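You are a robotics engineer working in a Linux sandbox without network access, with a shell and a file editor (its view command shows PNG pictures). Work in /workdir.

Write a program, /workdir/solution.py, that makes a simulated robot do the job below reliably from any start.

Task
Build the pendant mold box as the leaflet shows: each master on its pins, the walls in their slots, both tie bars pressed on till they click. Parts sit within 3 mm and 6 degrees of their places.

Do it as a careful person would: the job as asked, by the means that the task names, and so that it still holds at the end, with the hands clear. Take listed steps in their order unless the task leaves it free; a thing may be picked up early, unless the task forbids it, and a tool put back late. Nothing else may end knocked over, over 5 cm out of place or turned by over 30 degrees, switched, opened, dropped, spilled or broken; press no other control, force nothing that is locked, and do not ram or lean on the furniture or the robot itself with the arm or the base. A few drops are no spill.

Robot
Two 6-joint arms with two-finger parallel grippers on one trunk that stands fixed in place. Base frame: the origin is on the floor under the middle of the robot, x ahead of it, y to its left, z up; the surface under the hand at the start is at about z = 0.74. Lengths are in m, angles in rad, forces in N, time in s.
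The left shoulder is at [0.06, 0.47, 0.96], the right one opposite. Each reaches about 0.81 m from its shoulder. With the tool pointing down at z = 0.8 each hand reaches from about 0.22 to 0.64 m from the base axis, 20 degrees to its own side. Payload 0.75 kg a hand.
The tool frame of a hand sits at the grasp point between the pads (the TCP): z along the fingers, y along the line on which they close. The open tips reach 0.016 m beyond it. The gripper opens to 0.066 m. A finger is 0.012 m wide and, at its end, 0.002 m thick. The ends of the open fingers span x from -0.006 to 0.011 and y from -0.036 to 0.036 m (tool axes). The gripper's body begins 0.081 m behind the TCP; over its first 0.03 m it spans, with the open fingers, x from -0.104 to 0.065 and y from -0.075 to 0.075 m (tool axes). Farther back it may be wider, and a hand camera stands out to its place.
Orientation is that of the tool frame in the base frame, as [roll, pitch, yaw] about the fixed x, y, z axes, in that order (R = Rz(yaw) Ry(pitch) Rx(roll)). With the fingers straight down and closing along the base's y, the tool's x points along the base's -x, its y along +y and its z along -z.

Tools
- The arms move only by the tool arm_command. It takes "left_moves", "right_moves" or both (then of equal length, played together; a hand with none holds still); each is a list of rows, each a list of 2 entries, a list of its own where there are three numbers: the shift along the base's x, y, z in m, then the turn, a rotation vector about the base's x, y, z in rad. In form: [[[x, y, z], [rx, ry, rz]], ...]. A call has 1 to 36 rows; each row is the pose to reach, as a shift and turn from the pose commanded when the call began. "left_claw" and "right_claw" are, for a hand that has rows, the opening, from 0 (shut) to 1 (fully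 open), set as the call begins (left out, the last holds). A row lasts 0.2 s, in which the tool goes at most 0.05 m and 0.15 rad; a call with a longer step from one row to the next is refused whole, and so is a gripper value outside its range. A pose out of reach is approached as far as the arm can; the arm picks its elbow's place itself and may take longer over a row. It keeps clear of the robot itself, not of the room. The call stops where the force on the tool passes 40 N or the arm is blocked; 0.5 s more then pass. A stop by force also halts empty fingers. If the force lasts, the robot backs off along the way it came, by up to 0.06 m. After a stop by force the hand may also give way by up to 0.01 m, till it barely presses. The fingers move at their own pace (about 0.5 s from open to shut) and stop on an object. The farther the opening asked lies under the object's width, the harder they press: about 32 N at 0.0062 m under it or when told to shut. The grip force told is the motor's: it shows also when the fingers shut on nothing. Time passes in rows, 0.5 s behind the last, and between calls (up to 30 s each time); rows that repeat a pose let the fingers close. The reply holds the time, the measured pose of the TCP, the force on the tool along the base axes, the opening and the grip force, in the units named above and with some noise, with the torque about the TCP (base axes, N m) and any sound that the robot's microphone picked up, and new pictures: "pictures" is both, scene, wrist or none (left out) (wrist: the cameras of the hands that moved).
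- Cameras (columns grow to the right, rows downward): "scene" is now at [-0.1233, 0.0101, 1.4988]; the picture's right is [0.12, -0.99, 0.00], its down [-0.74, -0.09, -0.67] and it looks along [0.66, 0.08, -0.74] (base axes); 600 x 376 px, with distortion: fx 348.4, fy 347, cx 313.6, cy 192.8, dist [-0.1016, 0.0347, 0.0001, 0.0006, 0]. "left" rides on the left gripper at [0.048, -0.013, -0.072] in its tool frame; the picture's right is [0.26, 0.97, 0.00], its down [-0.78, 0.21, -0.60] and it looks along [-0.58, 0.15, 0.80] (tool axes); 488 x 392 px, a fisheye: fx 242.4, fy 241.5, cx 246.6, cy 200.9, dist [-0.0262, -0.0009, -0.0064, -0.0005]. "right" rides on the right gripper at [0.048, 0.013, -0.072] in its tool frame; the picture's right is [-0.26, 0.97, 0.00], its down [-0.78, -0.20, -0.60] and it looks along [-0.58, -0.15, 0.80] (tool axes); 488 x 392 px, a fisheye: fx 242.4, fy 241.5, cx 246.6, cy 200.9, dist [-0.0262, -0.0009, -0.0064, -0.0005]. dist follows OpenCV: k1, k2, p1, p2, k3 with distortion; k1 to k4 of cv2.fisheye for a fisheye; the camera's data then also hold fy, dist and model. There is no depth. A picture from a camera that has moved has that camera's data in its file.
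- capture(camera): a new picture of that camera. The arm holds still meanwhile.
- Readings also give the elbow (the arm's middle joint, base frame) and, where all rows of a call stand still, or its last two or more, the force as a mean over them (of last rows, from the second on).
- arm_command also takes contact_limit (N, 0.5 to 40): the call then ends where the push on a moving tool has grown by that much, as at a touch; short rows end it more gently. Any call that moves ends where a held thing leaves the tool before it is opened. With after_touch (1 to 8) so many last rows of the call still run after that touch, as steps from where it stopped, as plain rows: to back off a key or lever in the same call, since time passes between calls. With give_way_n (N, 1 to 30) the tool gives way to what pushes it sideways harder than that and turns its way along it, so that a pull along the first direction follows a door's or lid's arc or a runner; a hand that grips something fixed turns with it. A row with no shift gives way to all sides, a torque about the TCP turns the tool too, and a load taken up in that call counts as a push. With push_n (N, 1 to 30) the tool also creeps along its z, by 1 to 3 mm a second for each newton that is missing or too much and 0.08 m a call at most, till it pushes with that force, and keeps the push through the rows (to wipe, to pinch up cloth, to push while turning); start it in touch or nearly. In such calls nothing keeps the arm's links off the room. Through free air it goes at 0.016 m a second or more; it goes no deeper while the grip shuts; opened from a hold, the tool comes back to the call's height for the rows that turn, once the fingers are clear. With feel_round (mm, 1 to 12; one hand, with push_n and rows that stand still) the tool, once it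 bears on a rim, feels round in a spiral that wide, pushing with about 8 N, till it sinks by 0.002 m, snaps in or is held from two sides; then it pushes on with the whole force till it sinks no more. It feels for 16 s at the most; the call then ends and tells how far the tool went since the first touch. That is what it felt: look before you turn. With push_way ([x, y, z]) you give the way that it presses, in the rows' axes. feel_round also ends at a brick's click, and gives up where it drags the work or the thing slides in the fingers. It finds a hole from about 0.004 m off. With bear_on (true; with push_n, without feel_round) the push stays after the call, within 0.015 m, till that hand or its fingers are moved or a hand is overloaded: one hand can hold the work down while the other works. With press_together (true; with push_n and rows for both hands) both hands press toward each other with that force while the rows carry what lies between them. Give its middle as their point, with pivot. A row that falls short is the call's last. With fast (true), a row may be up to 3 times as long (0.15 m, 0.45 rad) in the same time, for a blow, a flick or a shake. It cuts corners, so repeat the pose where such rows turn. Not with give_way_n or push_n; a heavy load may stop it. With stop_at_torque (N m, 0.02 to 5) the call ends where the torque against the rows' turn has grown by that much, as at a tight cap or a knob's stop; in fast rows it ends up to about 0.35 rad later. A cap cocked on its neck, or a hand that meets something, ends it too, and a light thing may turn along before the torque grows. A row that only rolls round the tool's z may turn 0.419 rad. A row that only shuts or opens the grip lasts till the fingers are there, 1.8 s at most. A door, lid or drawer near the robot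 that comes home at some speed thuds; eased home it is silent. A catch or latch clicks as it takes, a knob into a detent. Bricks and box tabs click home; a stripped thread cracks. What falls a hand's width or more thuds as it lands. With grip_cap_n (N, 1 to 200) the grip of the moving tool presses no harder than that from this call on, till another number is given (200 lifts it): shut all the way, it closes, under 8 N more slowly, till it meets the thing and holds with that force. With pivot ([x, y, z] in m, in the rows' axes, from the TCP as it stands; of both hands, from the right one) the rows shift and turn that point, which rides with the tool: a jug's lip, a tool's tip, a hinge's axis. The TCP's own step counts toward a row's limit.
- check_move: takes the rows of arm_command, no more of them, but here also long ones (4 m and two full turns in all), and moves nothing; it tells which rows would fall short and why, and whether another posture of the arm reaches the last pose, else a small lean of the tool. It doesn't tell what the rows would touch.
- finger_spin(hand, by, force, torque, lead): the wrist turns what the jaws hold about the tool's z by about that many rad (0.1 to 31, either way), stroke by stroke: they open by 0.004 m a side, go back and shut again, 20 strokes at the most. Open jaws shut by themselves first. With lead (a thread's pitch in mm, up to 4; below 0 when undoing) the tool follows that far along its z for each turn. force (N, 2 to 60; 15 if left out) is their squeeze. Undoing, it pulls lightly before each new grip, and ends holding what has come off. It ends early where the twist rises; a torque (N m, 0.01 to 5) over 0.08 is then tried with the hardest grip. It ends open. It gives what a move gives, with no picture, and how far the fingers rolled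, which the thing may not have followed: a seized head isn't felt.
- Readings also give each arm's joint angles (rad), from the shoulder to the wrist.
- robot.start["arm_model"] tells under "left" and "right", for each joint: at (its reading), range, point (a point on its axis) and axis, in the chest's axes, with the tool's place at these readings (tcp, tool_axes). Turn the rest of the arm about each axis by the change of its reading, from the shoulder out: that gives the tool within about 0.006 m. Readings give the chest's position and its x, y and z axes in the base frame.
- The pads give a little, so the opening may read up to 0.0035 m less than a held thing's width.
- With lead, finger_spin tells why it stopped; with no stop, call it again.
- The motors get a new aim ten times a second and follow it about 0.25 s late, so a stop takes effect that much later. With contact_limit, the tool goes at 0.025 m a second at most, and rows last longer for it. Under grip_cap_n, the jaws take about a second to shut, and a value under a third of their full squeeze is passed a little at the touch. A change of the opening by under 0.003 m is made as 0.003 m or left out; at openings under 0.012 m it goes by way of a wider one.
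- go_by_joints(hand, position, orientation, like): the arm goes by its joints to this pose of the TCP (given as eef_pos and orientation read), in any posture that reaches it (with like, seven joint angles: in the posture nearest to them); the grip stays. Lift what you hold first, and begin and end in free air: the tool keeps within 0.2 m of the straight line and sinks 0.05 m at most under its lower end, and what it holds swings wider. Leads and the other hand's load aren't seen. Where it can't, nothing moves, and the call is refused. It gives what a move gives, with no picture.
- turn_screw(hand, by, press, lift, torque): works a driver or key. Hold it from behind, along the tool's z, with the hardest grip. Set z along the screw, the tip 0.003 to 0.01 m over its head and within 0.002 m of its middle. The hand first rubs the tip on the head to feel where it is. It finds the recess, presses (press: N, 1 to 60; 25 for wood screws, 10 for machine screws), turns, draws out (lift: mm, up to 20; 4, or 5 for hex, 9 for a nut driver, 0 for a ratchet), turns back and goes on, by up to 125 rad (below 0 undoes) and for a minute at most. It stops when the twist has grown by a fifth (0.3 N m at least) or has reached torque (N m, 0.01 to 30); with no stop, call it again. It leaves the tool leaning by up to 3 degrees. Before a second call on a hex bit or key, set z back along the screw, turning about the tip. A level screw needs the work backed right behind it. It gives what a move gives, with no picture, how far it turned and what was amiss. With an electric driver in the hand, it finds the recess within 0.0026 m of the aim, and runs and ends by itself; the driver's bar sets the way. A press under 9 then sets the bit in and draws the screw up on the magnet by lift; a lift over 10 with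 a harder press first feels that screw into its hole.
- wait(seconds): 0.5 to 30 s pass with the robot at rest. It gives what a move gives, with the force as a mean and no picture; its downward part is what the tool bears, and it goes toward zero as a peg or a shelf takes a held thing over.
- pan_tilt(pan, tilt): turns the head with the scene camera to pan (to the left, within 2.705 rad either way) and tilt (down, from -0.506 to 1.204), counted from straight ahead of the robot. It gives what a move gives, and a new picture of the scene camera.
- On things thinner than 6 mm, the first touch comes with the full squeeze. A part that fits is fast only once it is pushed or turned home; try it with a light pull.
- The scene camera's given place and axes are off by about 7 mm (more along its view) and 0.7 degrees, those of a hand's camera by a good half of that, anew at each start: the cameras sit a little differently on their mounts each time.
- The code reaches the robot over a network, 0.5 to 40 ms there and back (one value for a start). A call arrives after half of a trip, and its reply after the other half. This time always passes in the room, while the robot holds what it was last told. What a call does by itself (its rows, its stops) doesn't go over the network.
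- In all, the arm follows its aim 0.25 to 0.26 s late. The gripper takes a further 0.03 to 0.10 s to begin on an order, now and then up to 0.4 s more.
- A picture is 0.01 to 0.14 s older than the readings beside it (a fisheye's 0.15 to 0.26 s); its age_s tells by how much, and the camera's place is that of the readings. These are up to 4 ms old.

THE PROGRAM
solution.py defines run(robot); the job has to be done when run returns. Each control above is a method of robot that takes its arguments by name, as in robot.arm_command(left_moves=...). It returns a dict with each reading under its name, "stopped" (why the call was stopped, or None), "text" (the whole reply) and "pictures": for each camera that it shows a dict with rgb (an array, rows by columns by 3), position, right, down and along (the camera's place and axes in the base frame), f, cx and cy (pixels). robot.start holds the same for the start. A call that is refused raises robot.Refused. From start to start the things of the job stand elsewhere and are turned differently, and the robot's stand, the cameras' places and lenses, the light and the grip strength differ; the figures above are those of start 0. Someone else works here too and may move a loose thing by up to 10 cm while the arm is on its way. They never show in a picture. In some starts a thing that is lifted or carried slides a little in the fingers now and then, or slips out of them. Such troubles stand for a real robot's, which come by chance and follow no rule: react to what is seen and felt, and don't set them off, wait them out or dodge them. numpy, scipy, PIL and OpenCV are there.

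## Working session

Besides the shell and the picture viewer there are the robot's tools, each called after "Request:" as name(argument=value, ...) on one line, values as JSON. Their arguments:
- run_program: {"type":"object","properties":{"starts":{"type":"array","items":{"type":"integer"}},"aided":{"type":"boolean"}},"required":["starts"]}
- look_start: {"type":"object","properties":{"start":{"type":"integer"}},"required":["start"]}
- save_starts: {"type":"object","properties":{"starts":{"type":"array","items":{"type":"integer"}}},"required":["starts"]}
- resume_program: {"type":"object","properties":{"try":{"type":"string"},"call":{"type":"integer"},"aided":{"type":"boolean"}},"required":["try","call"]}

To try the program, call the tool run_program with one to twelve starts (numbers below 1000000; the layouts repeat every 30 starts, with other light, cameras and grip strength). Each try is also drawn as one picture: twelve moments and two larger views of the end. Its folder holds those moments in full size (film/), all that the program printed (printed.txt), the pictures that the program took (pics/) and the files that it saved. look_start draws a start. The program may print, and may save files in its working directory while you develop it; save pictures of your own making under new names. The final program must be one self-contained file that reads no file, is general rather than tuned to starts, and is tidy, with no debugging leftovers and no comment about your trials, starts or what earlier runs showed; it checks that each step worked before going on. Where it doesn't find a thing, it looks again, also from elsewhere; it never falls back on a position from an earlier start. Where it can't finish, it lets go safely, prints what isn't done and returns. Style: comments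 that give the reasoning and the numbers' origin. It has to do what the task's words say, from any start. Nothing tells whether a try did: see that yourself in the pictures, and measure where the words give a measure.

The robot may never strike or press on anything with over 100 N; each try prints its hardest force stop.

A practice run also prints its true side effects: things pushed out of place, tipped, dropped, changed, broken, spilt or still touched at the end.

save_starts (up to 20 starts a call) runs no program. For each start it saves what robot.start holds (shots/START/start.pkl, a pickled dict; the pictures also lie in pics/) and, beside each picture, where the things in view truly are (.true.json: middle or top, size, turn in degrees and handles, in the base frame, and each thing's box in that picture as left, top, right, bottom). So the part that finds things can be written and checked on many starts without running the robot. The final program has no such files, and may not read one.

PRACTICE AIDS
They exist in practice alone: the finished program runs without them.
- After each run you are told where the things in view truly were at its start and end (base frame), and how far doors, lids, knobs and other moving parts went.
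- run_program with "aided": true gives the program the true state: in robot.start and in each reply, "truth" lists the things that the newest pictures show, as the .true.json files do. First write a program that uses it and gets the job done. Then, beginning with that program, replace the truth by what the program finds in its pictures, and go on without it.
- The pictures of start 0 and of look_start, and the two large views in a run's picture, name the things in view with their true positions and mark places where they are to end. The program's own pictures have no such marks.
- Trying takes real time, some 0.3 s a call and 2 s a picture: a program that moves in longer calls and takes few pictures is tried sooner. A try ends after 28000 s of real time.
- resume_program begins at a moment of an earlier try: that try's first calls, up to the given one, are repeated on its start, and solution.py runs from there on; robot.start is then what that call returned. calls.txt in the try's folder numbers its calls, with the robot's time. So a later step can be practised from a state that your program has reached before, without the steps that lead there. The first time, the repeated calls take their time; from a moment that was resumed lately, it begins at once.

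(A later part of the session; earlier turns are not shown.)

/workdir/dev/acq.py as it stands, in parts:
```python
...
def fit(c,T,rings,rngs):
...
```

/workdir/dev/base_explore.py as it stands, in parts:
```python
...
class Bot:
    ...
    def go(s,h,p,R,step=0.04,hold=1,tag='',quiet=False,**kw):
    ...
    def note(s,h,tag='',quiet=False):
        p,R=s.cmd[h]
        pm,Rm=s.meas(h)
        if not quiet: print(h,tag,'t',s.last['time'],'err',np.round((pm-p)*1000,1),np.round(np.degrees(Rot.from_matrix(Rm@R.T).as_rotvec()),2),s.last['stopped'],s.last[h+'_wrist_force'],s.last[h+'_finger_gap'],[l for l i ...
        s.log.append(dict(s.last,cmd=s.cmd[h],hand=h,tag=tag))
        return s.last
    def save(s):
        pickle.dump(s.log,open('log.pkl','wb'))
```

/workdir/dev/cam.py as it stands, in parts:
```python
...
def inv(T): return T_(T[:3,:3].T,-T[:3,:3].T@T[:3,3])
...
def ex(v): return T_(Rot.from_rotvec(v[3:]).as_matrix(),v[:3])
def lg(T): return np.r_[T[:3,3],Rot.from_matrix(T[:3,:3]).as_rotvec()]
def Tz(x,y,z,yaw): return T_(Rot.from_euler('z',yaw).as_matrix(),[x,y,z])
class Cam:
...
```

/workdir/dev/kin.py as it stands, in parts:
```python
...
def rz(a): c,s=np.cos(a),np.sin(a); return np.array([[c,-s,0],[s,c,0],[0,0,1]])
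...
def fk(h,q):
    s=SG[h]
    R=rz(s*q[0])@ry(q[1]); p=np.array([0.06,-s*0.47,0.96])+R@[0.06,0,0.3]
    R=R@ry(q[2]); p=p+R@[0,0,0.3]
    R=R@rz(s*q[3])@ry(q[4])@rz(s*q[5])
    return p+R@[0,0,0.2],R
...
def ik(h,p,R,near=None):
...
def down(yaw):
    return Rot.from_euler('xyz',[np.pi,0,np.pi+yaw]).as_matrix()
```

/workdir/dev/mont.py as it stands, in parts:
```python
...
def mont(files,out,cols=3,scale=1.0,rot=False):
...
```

View /workdir/v/c.png

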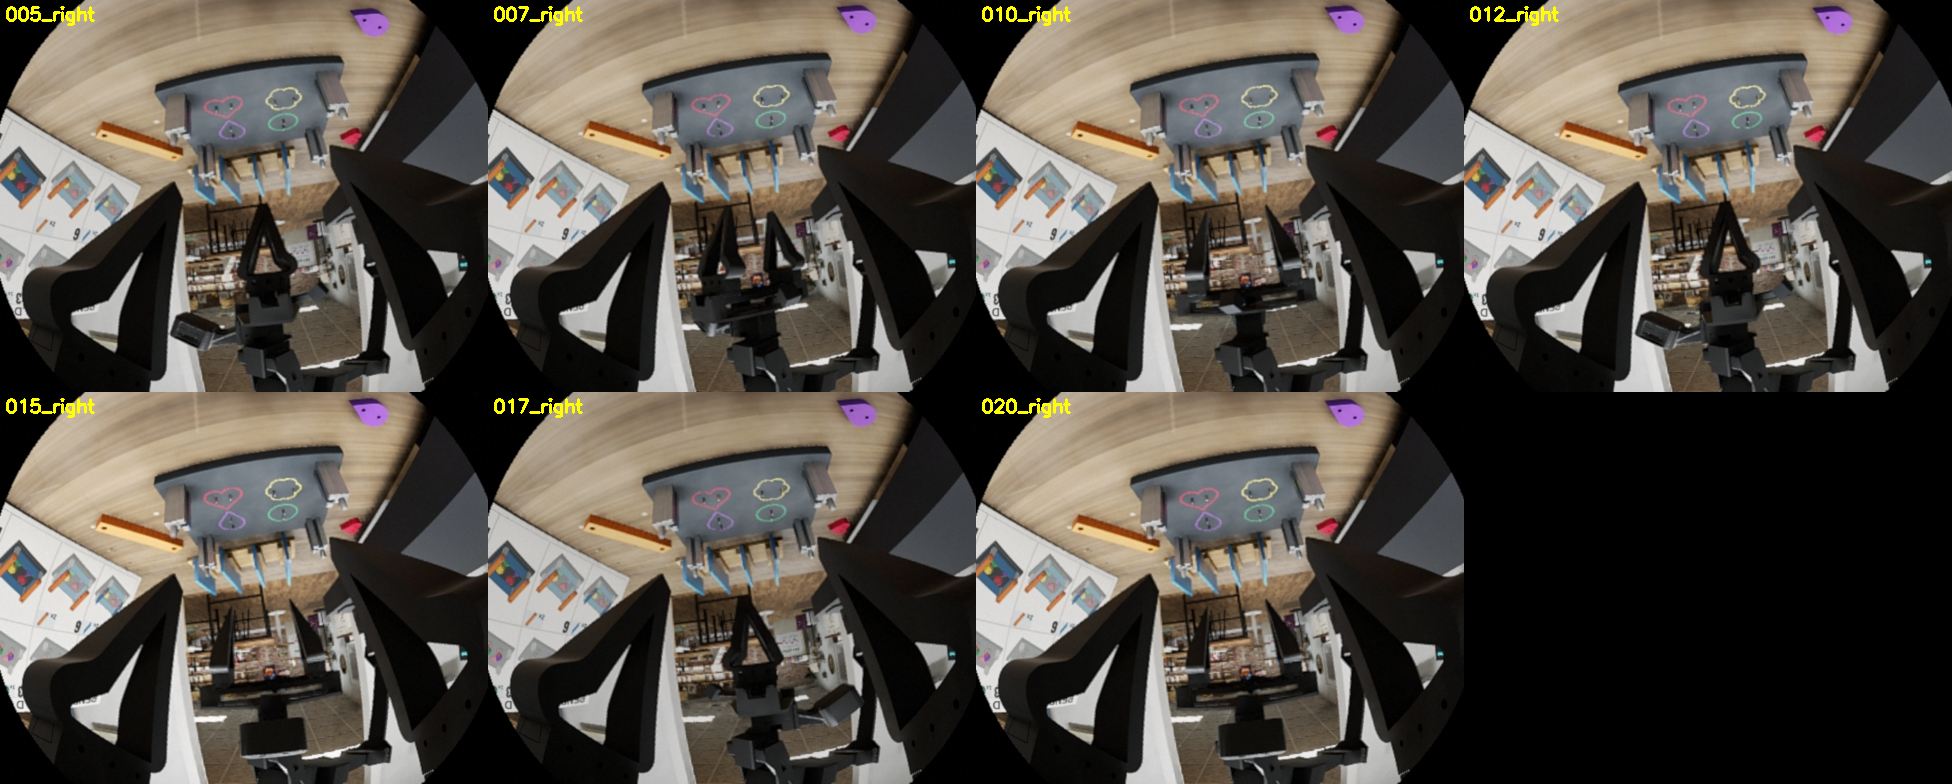

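```bash
cd /workdir
cat dev/kin.py dev/base_explore.py > solution.py; cat >> solution.py <<'E'
def run(robot):
    b=Bot(robot)
    T={t['name']:t for t in robot.start['truth']}
    c=np.array(T['mold box base']['centre']); yaw=np.radians(T['mold box base']['yaw'])
    h='left'
    b.go('right',[0.33,-0.25,0.95],down(0))
    P=np.array([0.38,0.08,0.84])
    b.go(h,P+[0,0,.05],down(0))
    b.go(h,P,down(0),pictures='wrist',tag='s')
    q0=ik(h,P,down(0))
    for j in range(6):
        for k in [2,4,5,6,7,5,3,1,0,-1,-2,-3,-4,-2,0]:
            q=q0.copy(); q[j]+=k*0.004*(2 if j==1 else 1)
            b.go(h,*fk(h,q),hold=2,tag=f'j{j}',quiet=True,pictures='wrist' if k in (7,-4,0) else 'none')
    b.go(h,[0.347,0.072,0.87],down(0),left_claw=0.7)
    post=c+rz(yaw)@[.075,-.055,0]
    b.go(h,[post[0],post[1],0.85],down(0),pictures='wrist')
    b.go(h,[post[0],post[1],0.795],down(0),pictures='wrist')
    b.go(h,[post[0],post[1],0.795],down(0),hold=5,left_claw=0,pictures='wrist')
    for k in range(1,5):
        b.go(h,[post[0]+.005*k,post[1]-.02*k,0.795],down(0),step=.005,pictures='wrist')
    b.go(h,[post[0]+.02,post[1]-.08,0.795],down(0),hold=3,left_claw=.7)
    b.go(h,[post[0]+.02,post[1]-.08,0.9],down(0),pictures='wrist')
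    b.save()
E
```

```text
(no output)
```

Request:
run_program(starts=[16], aided=true)

```text
start 16: the program ran to its end; ended at 121 s after 103 calls; force stops 0; side effects: none; picture: runs/007_start16/film.png
truly, at the start (base frame, m): mold box base middle [0.347, 0.072, 0.776], turned 179.0 degrees; heart master middle [0.197, 0.178, 0.746], turned 90.0 degrees; flower master middle [0.383, -0.166, 0.746], turned 161.0 degrees; teardrop master middle [0.232, -0.053, 0.746], turned -110.0 degrees; disc master middle [0.246, -0.167, 0.746], turned 56.0 degrees; long mold wall middle [0.309, 0.238, 0.77], turned -87.0 degrees; short mold wall middle [0.359, 0.241, 0.77], turned -87.0 degrees; long mold wall middle [0.409, 0.243, 0.77], turned -87.0 degrees; short mold wall middle [0.459, 0.246, 0.77], turned -87.0 degrees; tie bar middle [0.493, -0.195, 0.747], turned -149.0 degrees; tie bar middle [0.506, 0.09, 0.747], turned -150.0 degrees; wall rack middle [0.384, 0.242, 0.749], turned -87.0 degrees; pendant mold box leaflet middle [0.71, 0.041, 0.873], turned -85.0 degrees
truly, at the end (base frame, m): mold box base middle [0.366, 0.019, 0.776], turned -175.0 degrees; heart master middle [0.197, 0.178, 0.746], turned 90.0 degrees; flower master middle [0.383, -0.166, 0.746], turned 161.0 degrees; teardrop master middle [0.232, -0.053, 0.746], turned -110.0 degrees; disc master middle [0.246, -0.167, 0.746], turned 56.0 degrees; long mold wall middle [0.309, 0.238, 0.77], turned -87.0 degrees; short mold wall middle [0.359, 0.241, 0.77], turned -87.0 degrees; long mold wall middle [0.409, 0.243, 0.77], turned -87.0 degrees; short mold wall middle [0.459, 0.246, 0.77], turned -87.0 degrees; tie bar middle [0.493, -0.195, 0.747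], turned -149.0 degrees; tie bar middle [0.506, 0.09, 0.747], turned -150.0 degrees; wall rack middle [0.384, 0.242, 0.749], turned -87.0 degrees; pendant mold box leaflet middle [0.71, 0.041, 0.873], turned -85.0 degrees
right  t 1.7 err [-2.  -0.9  2.1] [-0.78  1.03  0.38] None [2.0, 2.2, -0.5] 0.0661 []
left  t 3.6 err [-2.   6.  -1.3] [ 1.3   1.09 -0.22] None [-2.1, 3.4, 0.0] 0.0661 []
left s t 4.8 err [0.7 2.3 4.7] [ 0.61  0.51 -0.21] None [1.0, -0.8, 1.6] 0.0661 []
left  t 107.0 err [ 2.   2.  -8.5] [ 1.53  1.03 -0.33] None [3.2, -2.4, -0.9] 0.0461 []
left  t 108.3 err [ 2.8  2.7 -1.1] [ 1.41  0.92 -0.1 ] None [1.1, -1.9, -0.1] 0.0461 []
left  t 109.4 err [3.1 1.4 6.3] [ 0.26  0.17 -0.03] None [0.2, -0.2, 1.0] 0.0461 []
left  t 111.3 err [ 2.9 -0.9  6.7] [-0.09 -0.11  0.09] None [2.4, -2.2, 3.6] 0.02 []
left  t 113.1 err [-0.5 17.3  2.6] [2.61 1.22 0.58] None [-7.7, 16.4, 13.6] 0.0206 []
left  t 114.8 err [ 1.2 15.3 -0.7] [2.32 0.99 0.87] None [-3.9, 11.2, 3.1] 0.0203 []
left  t 116.5 err [ 0.9 15.4 -1.4] [2.37 1.11 0.99] None [-4.7, 11.0, 5.2] 0.0209 []
left  t 118.2 err [ 0.4 15.  -2.3] [2.49 1.11 0.81] None [-4.9, 12.1, 3.6] 0.0209 []
left  t 119.8 err [ 0.   7.3 -0.5] [1.18 0.52 0.32] None [-0.4, 2.7, 0.4] 0.0458 []
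left  t 121.1 err [  0.8   5.3 -13.7] [2.27 0.98 0.3 ] None [0.4, -0.1, -2.2] 0.0458 []
```

```bash
cd /workdir
cat > dev/a3.py <<'E'
from acq import *
from kin import *
Ts,rings=pickle.load(open('dev/acq.pkl','rb'))
L=pickle.load(open('runs/007_start16/log.pkl','rb'))
np.set_printoptions(precision=1,suppress=True,linewidth=200)
def qm(r,h='left'): return ik(h,np.array(r[h+'_eef_pos']),Rot.from_euler('xyz',r[h+'_orientation']).as_matrix())
q0=ik('left',*L[2]['cmd'])
for j in range(6):
    print('j',j)
    print(np.array([(ik('left',*r['cmd'])-q0)[j]*1000 for r in L if r['tag']==f'j{j}']))
    print(np.array([(qm(r)-q0)[j]*1000 for r in L if r['tag']==f'j{j}']))
for r in L[3:18]: print((qm(r)-q0)*1000)
B=Tz(.347,.072,.756,np.radians(179))@ex(np.array([.002,.003,0,.03,0,.045]))
np.set_printoptions(precision=2)
for r in L[:93]+pickle.load(open('runs/006_start16/log.pkl','rb'))[36:50]:
    if r.get('pictures') and 'left' in r['pictures']:
        c=Cam(r['pictures']['left'])
        c.g=cv2.GaussianBlur(c.rgb.astype(np.float32),(0,0),0.6)
        m=(cv2.blur(c.rgb,(3,3)).max(2)<58).astype(np.uint8)
        m=cv2.morphologyEx(m,cv2.MORPH_OPEN,np.ones((7,7)))
        c.bad=cv2.dilate(m,np.ones((11,11)))>0
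        T,e,n=fit(c,inv(c.T)@B,rings,[14,10,7,4,2.5,2.5])
        print(r['tag'],(qm(r)-q0)*1000,lg(inv(B)@c.T@T)*[1e3,1e3,1e3,57.3,57.3,57.3],round(e,2),n)
E
python3 -W ignore dev/a3.py
```

```text
j 0
[  8.  16.  20.  24.  28.  20.  12.   4.   0.  -4.  -8. -12. -16.  -8.   0.]
[ 1.6  8.5 10.5 18.2 19.3 19.7 16.8  9.7  6.4  1.  -3.2 -9.3 -9.8 -9.7 -5.6]
j 1
[ 16.  32.  40.  48.  56.  40.  24.   8.  -0.  -8. -16. -24. -32. -16.  -0.]
[12.3 28.8 41.4 44.5 59.8 59.4 49.5 36.7 24.9 18.3  7.9  3.1 -4.2 -4.1 -1.2]
j 2
[  8.  16.  20.  24.  28.  20.  12.   4.   0.  -4.  -8. -12. -16.  -8.   0.]
[  7.5   7.1  10.8  12.6  16.4  12.3  10.9   3.1  -2.3  -4.5 -10.5 -16.7 -24.1 -21.9 -12.6]
j 3
[  8.  16.  20.  24.  28.  20.  12.   4.   0.  -4.  -8. -12. -16.  -8.   0.]
[  2.8  11.4  16.9  19.5  24.2  24.2   8.7   8.7   4.    4.   -3.6  -3.6 -16.2 -13.3  -2.6]
j 4
[  8.  16.  20.  24.  28.  20.  12.   4.  -0.  -4.  -8. -12. -16.  -8.  -0.]
[25.1 34.7 34.3 49.8 50.  46.2 31.7 35.4 19.4 19.  19.  11.  11.   6.1 21.4]
j 5
[  8.  16.  20.  24.  28.  20.  12.   4.   0.  -4.  -8. -12. -16.  -8.   0.]
[  1.6   7.5   7.5  19.8  19.9  19.7  18.7   7.9   8.9  -3.2  -3.2  -5.2 -16.9 -12.2  -6.1]
[  1.6   0.7 -12.8  -0.4  28.2  -4.9]
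[  8.5   0.2 -11.9   0.4  27.   -2.3]
[10.5  0.6 -7.2  4.1 20.9 -3.8]
[18.2  2.2 -9.1 -1.8 23.1 -1.7]
[19.3  1.5 -3.7  1.9 17.4 -2.1]
[19.7  2.5 -5.5  1.2 26.8 -5.5]
[16.8  2.6 -5.3  0.9 23.7 -4.3]
[ 9.7  2.3 -4.5  0.2 16.1 -4.1]
[ 6.4  2.2 -3.7  0.2 15.3 -4.3]
[ 1.   2.9 -4.5  0.9 22.5 -4. ]
[-3.2  2.2 -3.2  0.5 17.7 -5. ]
[-9.3  3.1 -4.4  3.  20.  -4. ]
[-9.8  1.8 -1.6 -2.1 21.1 -2.5]
[-9.7  2.  -2.1 -2.1 21.3 -2.4]
[-5.6  3.  -3.5 -2.4 19.  -1.2]
s [ -4.03  -1.93 -13.47   0.14  29.3   -7.72] [-0.29  1.58 -1.71 -0.31  0.38 -0.01] 0.1 450
j0 [19.33  1.49 -3.75  1.92 17.43 -2.08] [-0.08  1.02 -1.42 -0.33  0.27 -0.02] 0.11 471
j0 [ 6.44  2.24 -3.68  0.2  15.34 -4.28] [-0.32  1.41 -1.25 -0.36  0.33  0.01] 0.1 453
j0 [-9.8   1.76 -1.61 -2.12 21.06 -2.48] [-0.63  1.34 -1.35 -0.42  0.37 -0.03] 0.09 427
j0 [-5.61  2.98 -3.54 -2.38 18.95 -1.15] [-0.56  1.32 -1.5  -0.34  0.34 -0.02] 0.09 440
j1 [-4.86 59.85 -5.17  0.2  25.26 -2.92] [-0.44  0.44 -1.15 -0.49  0.45  0.03] 0.11 396
j1 [-5.21 24.9  -3.76 -0.11 19.77 -3.99] [-1.    1.   -1.15 -0.4   0.5   0.03] 0.1 427
j1 [-3.99 -4.2  -6.09  0.33 17.79 -2.54] [-0.35  1.55 -1.34 -0.3   0.3  -0.02] 0.1 448
j1 [-3.57 -1.19 -3.58 -0.61 18.03 -1.78] [-0.42  1.5  -1.26 -0.33  0.32 -0.01] 0.09 447
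j2 [-3.06  4.47 16.44  0.04 27.81 -2.06] [-0.62  0.57 -1.25 -0.41  0.41 -0.  ] 0.1 427
j2 [-2.79  4.75 -2.31  0.74 23.48 -1.66] [-0.51  1.46 -1.15 -0.38  0.36 -0.02] 0.1 442
j2 [ -2.88   6.78 -24.09  -1.1   18.54  -1.86] [-0.37  1.39 -1.28 -0.27  0.29 -0.01] 0.09 443
j2 [ -2.48   7.11 -12.63  -1.17  20.96  -2.49] [-0.22  1.17 -1.12 -0.29  0.34  0.01] 0.09 449
j3 [-2.17  7.59 -7.45 24.19 20.09 -3.18] [-0.28  1.02 -1.35 -0.42  0.32  0.  ] 0.09 455
j3 [-2.25  8.15 -7.92  4.   20.45 -4.35] [-0.8   1.77 -1.38 -0.25  0.42 -0.  ] 0.1 444
j3 [ -2.86   8.04  -6.92 -16.19  19.81  -5.06] [-0.47  1.47 -1.21 -0.31  0.38 -0.02] 0.1 421
j3 [-2.77  8.52 -7.45 -2.6  23.71 -5.48] [-0.33  1.32 -1.27 -0.34  0.35 -0.01] 0.09 439
j4 [-3.1   9.68 -8.88  0.83 49.97 -5.65] [-0.5   1.39 -1.25 -0.38  0.41 -0.02] 0.1 440
j4 [-2.29  8.63 -9.94  0.63 19.43 -4.22] [-0.58  1.33 -1.27 -0.33  0.35  0.  ] 0.09 444
j4 [-2.3   9.33 -9.49  2.98 10.98 -5.11] [-0.39  1.16 -1.3  -0.31  0.32 -0.  ] 0.1 443
j4 [-2.36  9.84 -6.23  2.88 21.42 -5.25] [-0.32  1.03 -1.07 -0.33  0.35 -0.01] 0.1 438
j5 [-1.98  9.41 -5.52  1.48 17.01 19.91] [-0.33  1.04 -1.34 -0.34  0.36  0.02] 0.09 442
j5 [-1.64  9.95 -6.48 -0.15 19.02  8.89] [-0.25  1.29 -1.24 -0.36  0.32  0.01] 0.09 438
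j5 [ -1.53   9.84  -5.91  -0.78  18.54 -16.93] [-0.27  1.08 -1.27 -0.37  0.32 -0.01] 0.1 444
j5 [-1.6   9.38 -5.06 -0.52 18.16 -6.11] [-0.28  1.15 -1.32 -0.3   0.35  0.01] 0.1 441
press0.78 [  57.47   55.99  107.49    2.64 -151.23   56.59] [ 0.31 -0.71 -0.89 -0.17  0.5   0.12] 0.14 284
press0.76 [  57.97   75.63  113.65    0.91 -181.81   57.85] [ 0.42 -1.04 -0.77 -0.08  0.27  0.15] 0.19 264
```

```bash
cd /workdir; cat dev/kin.py dev/base_explore.py > solution.py; cat >> solution.py <<'E'
def run(robot):
    b=Bot(robot)
    h='left'
    P=np.array([0.38,0.08,0.86])
    b.go(h,P+[0,0,.05],down(0))
    b.go(h,P,down(0),tag='s')
    def rel(tag,d,w=(0,0,0),n=1,hold=0,**kw):
        p,R=b.cmd[h]; d=np.array(d,float); w=np.array(w,float)
        rows=[[list(d*k/n),list(w*k/n)] for k in range(1,n+1)]+[[list(d),list(w)]]*hold
        b.last=robot.arm_command(left_moves=rows,**kw)
        b.cmd[h]=(p+d,Rot.from_rotvec(w).as_matrix()@R); b.note(h,tag,True)
    for k in range(12): rel('z1',[0,0,-.001])
    for k in range(12): rel('z1h',[0,0,-.001],hold=1)
    for k in range(12): rel('x1',[.001,0,0])
    for k in range(12): rel('y1',[0,.001,0])
    for k in range(12): rel('tiny',[0,0,1e-5*(-1)**k])
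    for k in range(12): rel('tinyrot',[0,0,0],[0,0,1e-4*(-1)**k])
    for k in range(12): rel('rot',[0,0,0],[0,0,5e-3*(-1)**k])
    for k in range(12): rel('x3',[-.003,0,0])
    for k in range(12): rel('x3n',[.003,0,0],n=5)
    for k in range(12): rel('x3c',[-.003,0,0],contact_limit=20)
    for k in range(12): rel('z5',[0,0,.005],hold=1)
    for k in range(12): rel('z5d',[0,0,-.005],hold=1)
    for k in range(12): rel('z20',[0,0,.02*(-1)**k],n=2,hold=1)
    b.save()
E
cat > dev/a4.py <<'E'
import sys,pickle; sys.path.insert(0,'dev')
from kin import *
L=pickle.load(open(sys.argv[1]+'/log.pkl','rb'))
np.set_printoptions(precision=1,suppress=True,linewidth=200,formatter={'float':lambda x:f'{x:5.1f}'})
def qm(r,h='left'): return ik(h,np.array(r[h+'_eef_pos']),Rot.from_euler('xyz',r[h+'_orientation']).as_matrix())
for t in dict.fromkeys(r['tag'] for r in L[2:]):
    E=np.array([np.r_[qm(r)-ik('left',*r['cmd']),r['left_eef_pos']-r['cmd'][0]] for r in L if r['tag']==t])*1000
    print(t)
    for k in (0,4,6,7,8): print('  ','q1 q2 q3 q4 q5 q6 x y z'.split()[k].ljust(2),E[:,k])
E
```

```text
(no output)
```

Request:
run_program(starts=[16])

```text
start 16: the program ran to its end; ended at 137 s after 158 calls; force stops 0; side effects: none; picture: runs/008_start16/film.png
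truly, at the start (base frame, m): mold box base middle [0.347, 0.072, 0.776], turned 179.0 degrees; heart master middle [0.197, 0.178, 0.746], turned 90.0 degrees; flower master middle [0.383, -0.166, 0.746], turned 161.0 degrees; teardrop master middle [0.232, -0.053, 0.746], turned -110.0 degrees; disc master middle [0.246, -0.167, 0.746], turned 56.0 degrees; long mold wall middle [0.309, 0.238, 0.77], turned -87.0 degrees; short mold wall middle [0.359, 0.241, 0.77], turned -87.0 degrees; long mold wall middle [0.409, 0.243, 0.77], turned -87.0 degrees; short mold wall middle [0.459, 0.246, 0.77], turned -87.0 degrees; tie bar middle [0.493, -0.195, 0.747], turned -149.0 degrees; tie bar middle [0.506, 0.09, 0.747], turned -150.0 degrees; wall rack middle [0.384, 0.242, 0.749], turned -87.0 degrees; pendant mold box leaflet middle [0.71, 0.041, 0.873], turned -85.0 degrees
truly, at the end (base frame, m): mold box base middle [0.347, 0.072, 0.776], turned 179.0 degrees; heart master middle [0.197, 0.178, 0.746], turned 90.0 degrees; flower master middle [0.383, -0.166, 0.746], turned 161.0 degrees; teardrop master middle [0.232, -0.053, 0.746], turned -110.0 degrees; disc master middle [0.246, -0.167, 0.746], turned 56.0 degrees; long mold wall middle [0.309, 0.238, 0.77], turned -87.0 degrees; short mold wall middle [0.359, 0.241, 0.77], turned -87.0 degrees; long mold wall middle [0.409, 0.243, 0.77], turned -87.0 degrees; short mold wall middle [0.459, 0.246, 0.77], turned -87.0 degrees; tie bar middle [0.493, -0.195, 0.747], turned -149.0 degrees; tie bar middle [0.506, 0.09, 0.747], turned -150.0 degrees; wall rack middle [0.384, 0.242, 0.749], turned -87.0 degrees; pendant mold box leaflet middle [0.71, 0.041, 0.873], turned -85.0 degrees
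left  t 1.9 err [-2.1  3.7 -2.4] [ 1.3   1.09 -0.22] None [-3.0, 2.5, -1.2] 0.0661 []
left s t 3.0 err [0.6 0.1 4. ] [ 0.49  0.51 -0.21] None [0.9, -1.5, 1.8] 0.0661 []
```

```bash
cd /workdir; python3 dev/a4.py $(ls -d runs/* | tail -1)
```

```text
z1
   q1 [ -1.1  -0.9  -1.9  -1.5  -1.0  -0.3  -0.9  -0.8  -1.3  -1.3  -0.6  -0.7]
   q5 [ 32.7  31.0  29.6  27.3  29.7  26.1  27.5  30.5  27.9  29.7  27.8  27.7]
   x  [  0.4   0.3   0.6   0.3   0.1  -0.7  -0.5  -0.3   0.1   0.0  -0.2  -0.3]
   y  [  0.3   0.3   0.3   0.4   0.6   1.0   1.4   1.1   0.6   0.7   0.7   0.9]
   z  [  4.4   3.8   4.0   3.4   3.7   3.2   2.6   3.4   2.6   3.5   3.3   3.5]
z1h
   q1 [ -0.8  -1.2  -1.1  -1.1  -1.2  -0.7  -1.4  -0.8  -0.7  -0.4  -0.7  -0.8]
   q5 [ 28.1  27.3  27.8  29.4  28.6  32.6  27.7  28.0  30.5  29.8  26.6  28.2]
   x  [ -0.2  -0.1  -0.1   0.0   0.2   0.1  -0.1  -0.4  -0.3  -0.4  -0.3  -0.2]
   y  [  0.8   1.0   1.1   1.0   0.4   0.5   0.9   1.2   1.0   0.9   0.9   0.8]
   z  [  3.5   3.3   2.2   2.7   2.7   3.5   3.0   2.6   3.4   3.1   3.1   3.6]
x1
   q1 [  0.8   2.2   3.6   5.2   4.4   4.4   5.4   5.0   4.3   5.7   5.9   5.5]
   q5 [ 26.3  24.1  21.3  23.7  25.7  24.3  23.4  24.2  23.6  23.8  24.4  26.6]
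   x  [ -1.3  -2.3  -3.3  -5.0  -4.7  -5.0  -5.6  -5.1  -4.8  -5.6  -5.2  -4.6]
   y  [  1.0   1.1   1.2   2.0   2.0   2.4   2.3   2.0   2.2   2.0   1.6   1.2]
   z  [  2.4   2.3   2.0  -1.0  -0.8  -0.8  -0.8  -1.1  -1.4  -0.9  -0.9  -0.8]
y1
   q1 [  5.8   5.6   5.5   6.0   5.7   3.9   5.3   6.3   6.0   6.3   6.7   5.3]
   q5 [ 28.9  29.2  28.0  29.9  27.8  28.4  29.1  30.7  28.2  29.4  28.4  28.0]
   x  [ -4.2  -3.7  -2.8  -3.6  -3.9  -3.3  -4.3  -4.3  -4.3  -4.6  -4.8  -4.0]
   y  [  0.5  -0.3  -1.2  -0.8   0.2   0.5   0.9   0.1   0.5   0.4   0.3   0.5]
   z  [ -0.8  -0.8  -1.0  -2.9  -4.5  -5.3  -6.7  -6.7  -8.8  -9.5  -9.8 -10.4]
tiny
   q1 [  5.2   5.1   5.1   4.8   4.7   4.7   4.4   4.3   4.2   4.0   4.0   3.9]
   q5 [ 28.0  28.1  28.0  28.3  28.3  27.0  27.2  27.2  27.0  27.0  27.3  27.3]
   x  [ -4.0  -4.0  -4.0  -3.9  -3.9  -4.1  -4.0  -4.0  -4.0  -4.0  -4.0  -4.0]
   y  [  0.6   0.7   0.7   0.8   0.9   1.1   1.2   1.3   1.4   1.5   1.5   1.6]
   z  [-10.3 -10.2 -10.2 -10.1 -10.0 -10.2 -10.1 -10.0 -10.0  -9.9  -9.8  -9.7]
tinyrot
   q1 [  3.2   3.0   2.9   2.9   2.8   2.5   2.5   2.5   2.8   2.8   2.6   2.6]
   q5 [ 27.2  27.6  27.6  27.6  27.7  27.9  28.1  28.1  28.2  28.4  28.8  24.4]
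   x  [ -3.7  -3.6  -3.6  -3.6  -3.6  -3.5  -3.5  -3.5  -3.7  -3.7  -3.6  -3.5]
   y  [  1.8   1.8   1.9   1.9   2.0   2.1   2.1   2.1   2.1   2.1   2.1   2.1]
   z  [ -9.8  -9.7  -9.6  -9.6  -9.5  -9.4  -9.3  -9.3  -9.1  -9.0  -8.9  -9.0]
rot
   q1 [  2.4   2.4   2.4   2.3   2.3   2.2   2.2   2.2   2.2   2.0   2.0   2.0]
   q5 [ 24.2  24.1  24.1  24.1  24.1  24.1  24.3  24.3  24.3  24.4  24.6  24.6]
   x  [ -3.5  -3.6  -3.6  -3.6  -3.6  -3.6  -3.6  -3.6  -3.6  -3.6  -3.6  -3.6]
   y  [  2.2   2.3   2.3   2.4   2.4   2.5   2.5   2.5   2.5   2.6   2.6   2.6]
   z  [ -9.0  -8.9  -8.9  -8.8  -8.8  -8.7  -8.6  -8.6  -8.6  -8.5  -8.4  -8.4]
x3
   q1 [ -2.5  -6.5  -7.1  -6.5  -9.2  -8.1  -8.2  -7.6  -7.2  -6.8  -7.7  -6.4]
   q5 [ 27.4  27.5  26.6  29.6  26.7  27.2  28.0  25.9  25.3  25.6  24.7  25.2]
   x  [ -1.4   0.1  -0.1   0.1   0.9   0.6   1.1   0.5   0.3   0.2   0.4  -0.4]
   y  [  3.5   4.8   5.4   4.7   5.8   5.2   5.1   5.3   5.2   5.0   5.4   5.3]
   z  [ -9.9  -9.8  -9.4  -8.8  -9.6  -9.6  -8.8  -9.0  -9.1  -9.0  -9.1  -8.4]
x3n
   q1 [ -1.4   3.4   4.6   4.9   5.5   5.8   5.7   6.1   6.5   6.0   5.8   6.8]
   q5 [ 20.4  25.4  20.7  25.1  25.4  25.1  24.9  22.2  24.9  26.0  25.3  24.7]
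   x  [ -3.6  -5.3  -5.6  -5.6  -5.1  -5.2  -5.4  -5.7  -5.7  -5.6  -5.6  -5.5]
   y  [  5.5   4.0   3.2   2.8   2.0   1.9   2.2   2.2   1.9   1.7   1.8   1.4]
   z  [ -8.2  -5.4  -3.4  -0.6  -0.2  -0.3   0.0  -0.9   0.0  -0.6  -0.8  -0.6]
x3c
   q1 [  1.7  -2.3  -7.3  -5.6  -5.8  -8.5  -7.0  -8.4  -8.9  -6.5  -7.5  -6.3]
   q5 [ 29.0  29.8  28.3  29.1  26.8  27.9  26.8  26.5  27.3  29.0  30.0  29.0]
   x  [ -2.2  -0.1   0.6  -0.3  -0.3   0.9   0.3   0.7   1.2   0.2   0.8   0.0]
   y  [  1.1   1.9   4.5   4.5   4.6   5.2   4.9   5.5   5.2   4.5   4.5   4.5]
   z  [ -0.6  -2.5  -6.3  -8.9  -9.7  -9.5  -9.3  -9.1  -9.3  -8.4  -8.3  -8.1]
z5
   q1 [ -6.4  -5.2  -5.3  -5.4  -6.1  -5.8  -5.8  -5.0  -5.1  -5.7  -5.1  -5.2]
   q5 [ 22.9  22.6  26.1  23.2  25.2  26.8  26.1  26.4  29.9  26.4  27.5  27.4]
   x  [ -0.4  -1.3  -2.6  -2.7  -2.0  -2.0  -1.8  -2.1  -1.3  -1.7  -2.2  -1.5]
   y  [  5.2   5.8   7.4   7.6   6.9   6.7   6.4   6.6   5.6   6.2   6.8   6.0]
   z  [-11.0 -10.9 -12.8 -13.6 -12.7 -12.1 -12.6 -12.9 -12.6 -12.3 -11.9 -12.8]
z5d
   q1 [ -5.2  -4.5  -4.5  -4.5  -4.5  -4.8  -3.9  -3.9  -4.1  -3.9  -3.5  -3.5]
   q5 [ 29.5  34.1  31.8  32.7  32.9  33.1  30.3  26.8  30.4  27.2  30.3  27.4]
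   x  [ -0.5   0.6   1.9   2.0   1.5   1.7   1.4   1.5   1.2   1.5   1.2   1.1]
   y  [  4.4   2.8   1.2   0.8   1.4   1.4   1.1   1.1   1.5   1.1   1.0   1.2]
   z  [ -7.9  -2.6   0.9   4.1   4.9   4.9   3.8   4.0   4.3   4.2   3.9   3.0]
z20
   q1 [ -3.5  -3.5  -2.8  -3.2  -3.5  -2.6  -2.7  -2.9  -2.8  -2.6  -2.9  -3.3]
   q5 [ 26.9  29.5  25.4  31.0  23.0  23.7  23.2  27.5  23.1  21.7  20.4  25.3]
   x  [ -3.3   0.9  -3.8   1.1  -3.3   0.6  -4.0   0.3  -4.2   0.2  -3.6   0.8]
   y  [  6.9   1.4   7.0   0.9   6.6   1.2   7.2   1.7   7.3   1.7   6.9   1.0]
   z  [-12.3   4.1 -12.5   4.2 -11.5   3.5 -13.1   3.9 -12.5   3.3 -13.9   3.1]
```

```bash
cd /workdir
python3 - <<'E'
import sys; sys.path.insert(0,'dev')
from cam import *; from mont import mont
import pickle
np.set_printoptions(precision=4,suppress=True)
out=[]
for h in ('left','right'):
    A=[]
    for s in range(30):
        d=pickle.load(open(f'shots/{s}/start.pkl','rb'));P=d['pictures'][h]
        A.append(P['rgb'].max(2)<60)
        R=Rot.from_euler('xyz',d[h+'_orientation']).as_matrix()
        if s<5: print(h,R.T@(P['position']-d[h+'_eef_pos']),R.T@P['along'],P['f'],P['fy'],P['cx'],P['cy'],P['dist'])
    out.append(cv2.cvtColor((np.mean(A,0)*255).astype(np.uint8),cv2.COLOR_GRAY2BGR))
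L=[r for r in pickle.load(open('runs/005_start16/log.pkl','rb')) if r['tag'] in('fing','base')]
g=lambda r:(255*(r['pictures']['left']['rgb'][:,:,::-1]/255.)**.5).astype(np.uint8)
mont([out[1],g(L[15]),g(L[-4]),g(L[-2])],'v/c.png',2,2)
E
```

```text
left [ 0.0496 -0.0134 -0.0721] [-0.5765  0.1531  0.8027] 242.4 241.5 246.6 200.9 [-0.0262 -0.0009 -0.0064 -0.0005]
left [ 0.0497 -0.0121 -0.0724] [-0.5762  0.1522  0.8031] 242.4 241.5 246.6 200.9 [-0.0262 -0.0009 -0.0064 -0.0005]
left [ 0.0474 -0.0138 -0.0725] [-0.5757  0.1523  0.8033] 242.4 241.5 246.6 200.9 [-0.0262 -0.0009 -0.0064 -0.0005]
left [ 0.0476 -0.0118 -0.0723] [-0.576  0.153  0.803] 242.4 241.5 246.6 200.9 [-0.0262 -0.0009 -0.0064 -0.0005]
left [ 0.0464 -0.0128 -0.072 ] [-0.5768  0.1529  0.8025] 242.4 241.5 246.6 200.9 [-0.0262 -0.0009 -0.0064 -0.0005]
right [ 0.049   0.0122 -0.0722] [-0.5773 -0.1538  0.8019] 242.4 241.5 246.6 200.9 [-0.0262 -0.0009 -0.0064 -0.0005]
right [ 0.0492  0.0132 -0.0722] [-0.5759 -0.1518  0.8034] 242.4 241.5 246.6 200.9 [-0.0262 -0.0009 -0.0064 -0.0005]
right [ 0.0476  0.0123 -0.0725] [-0.5755 -0.1544  0.8031] 242.4 241.5 246.6 200.9 [-0.0262 -0.0009 -0.0064 -0.0005]
right [ 0.0479  0.0135 -0.0724] [-0.5763 -0.1516  0.8031] 242.4 241.5 246.6 200.9 [-0.0262 -0.0009 -0.0064 -0.0005]
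right [ 0.047   0.0128 -0.0725] [-0.5772 -0.1524  0.8023] 242.4 241.5 246.6 200.9 [-0.0262 -0.0009 -0.0064 -0.0005]
```

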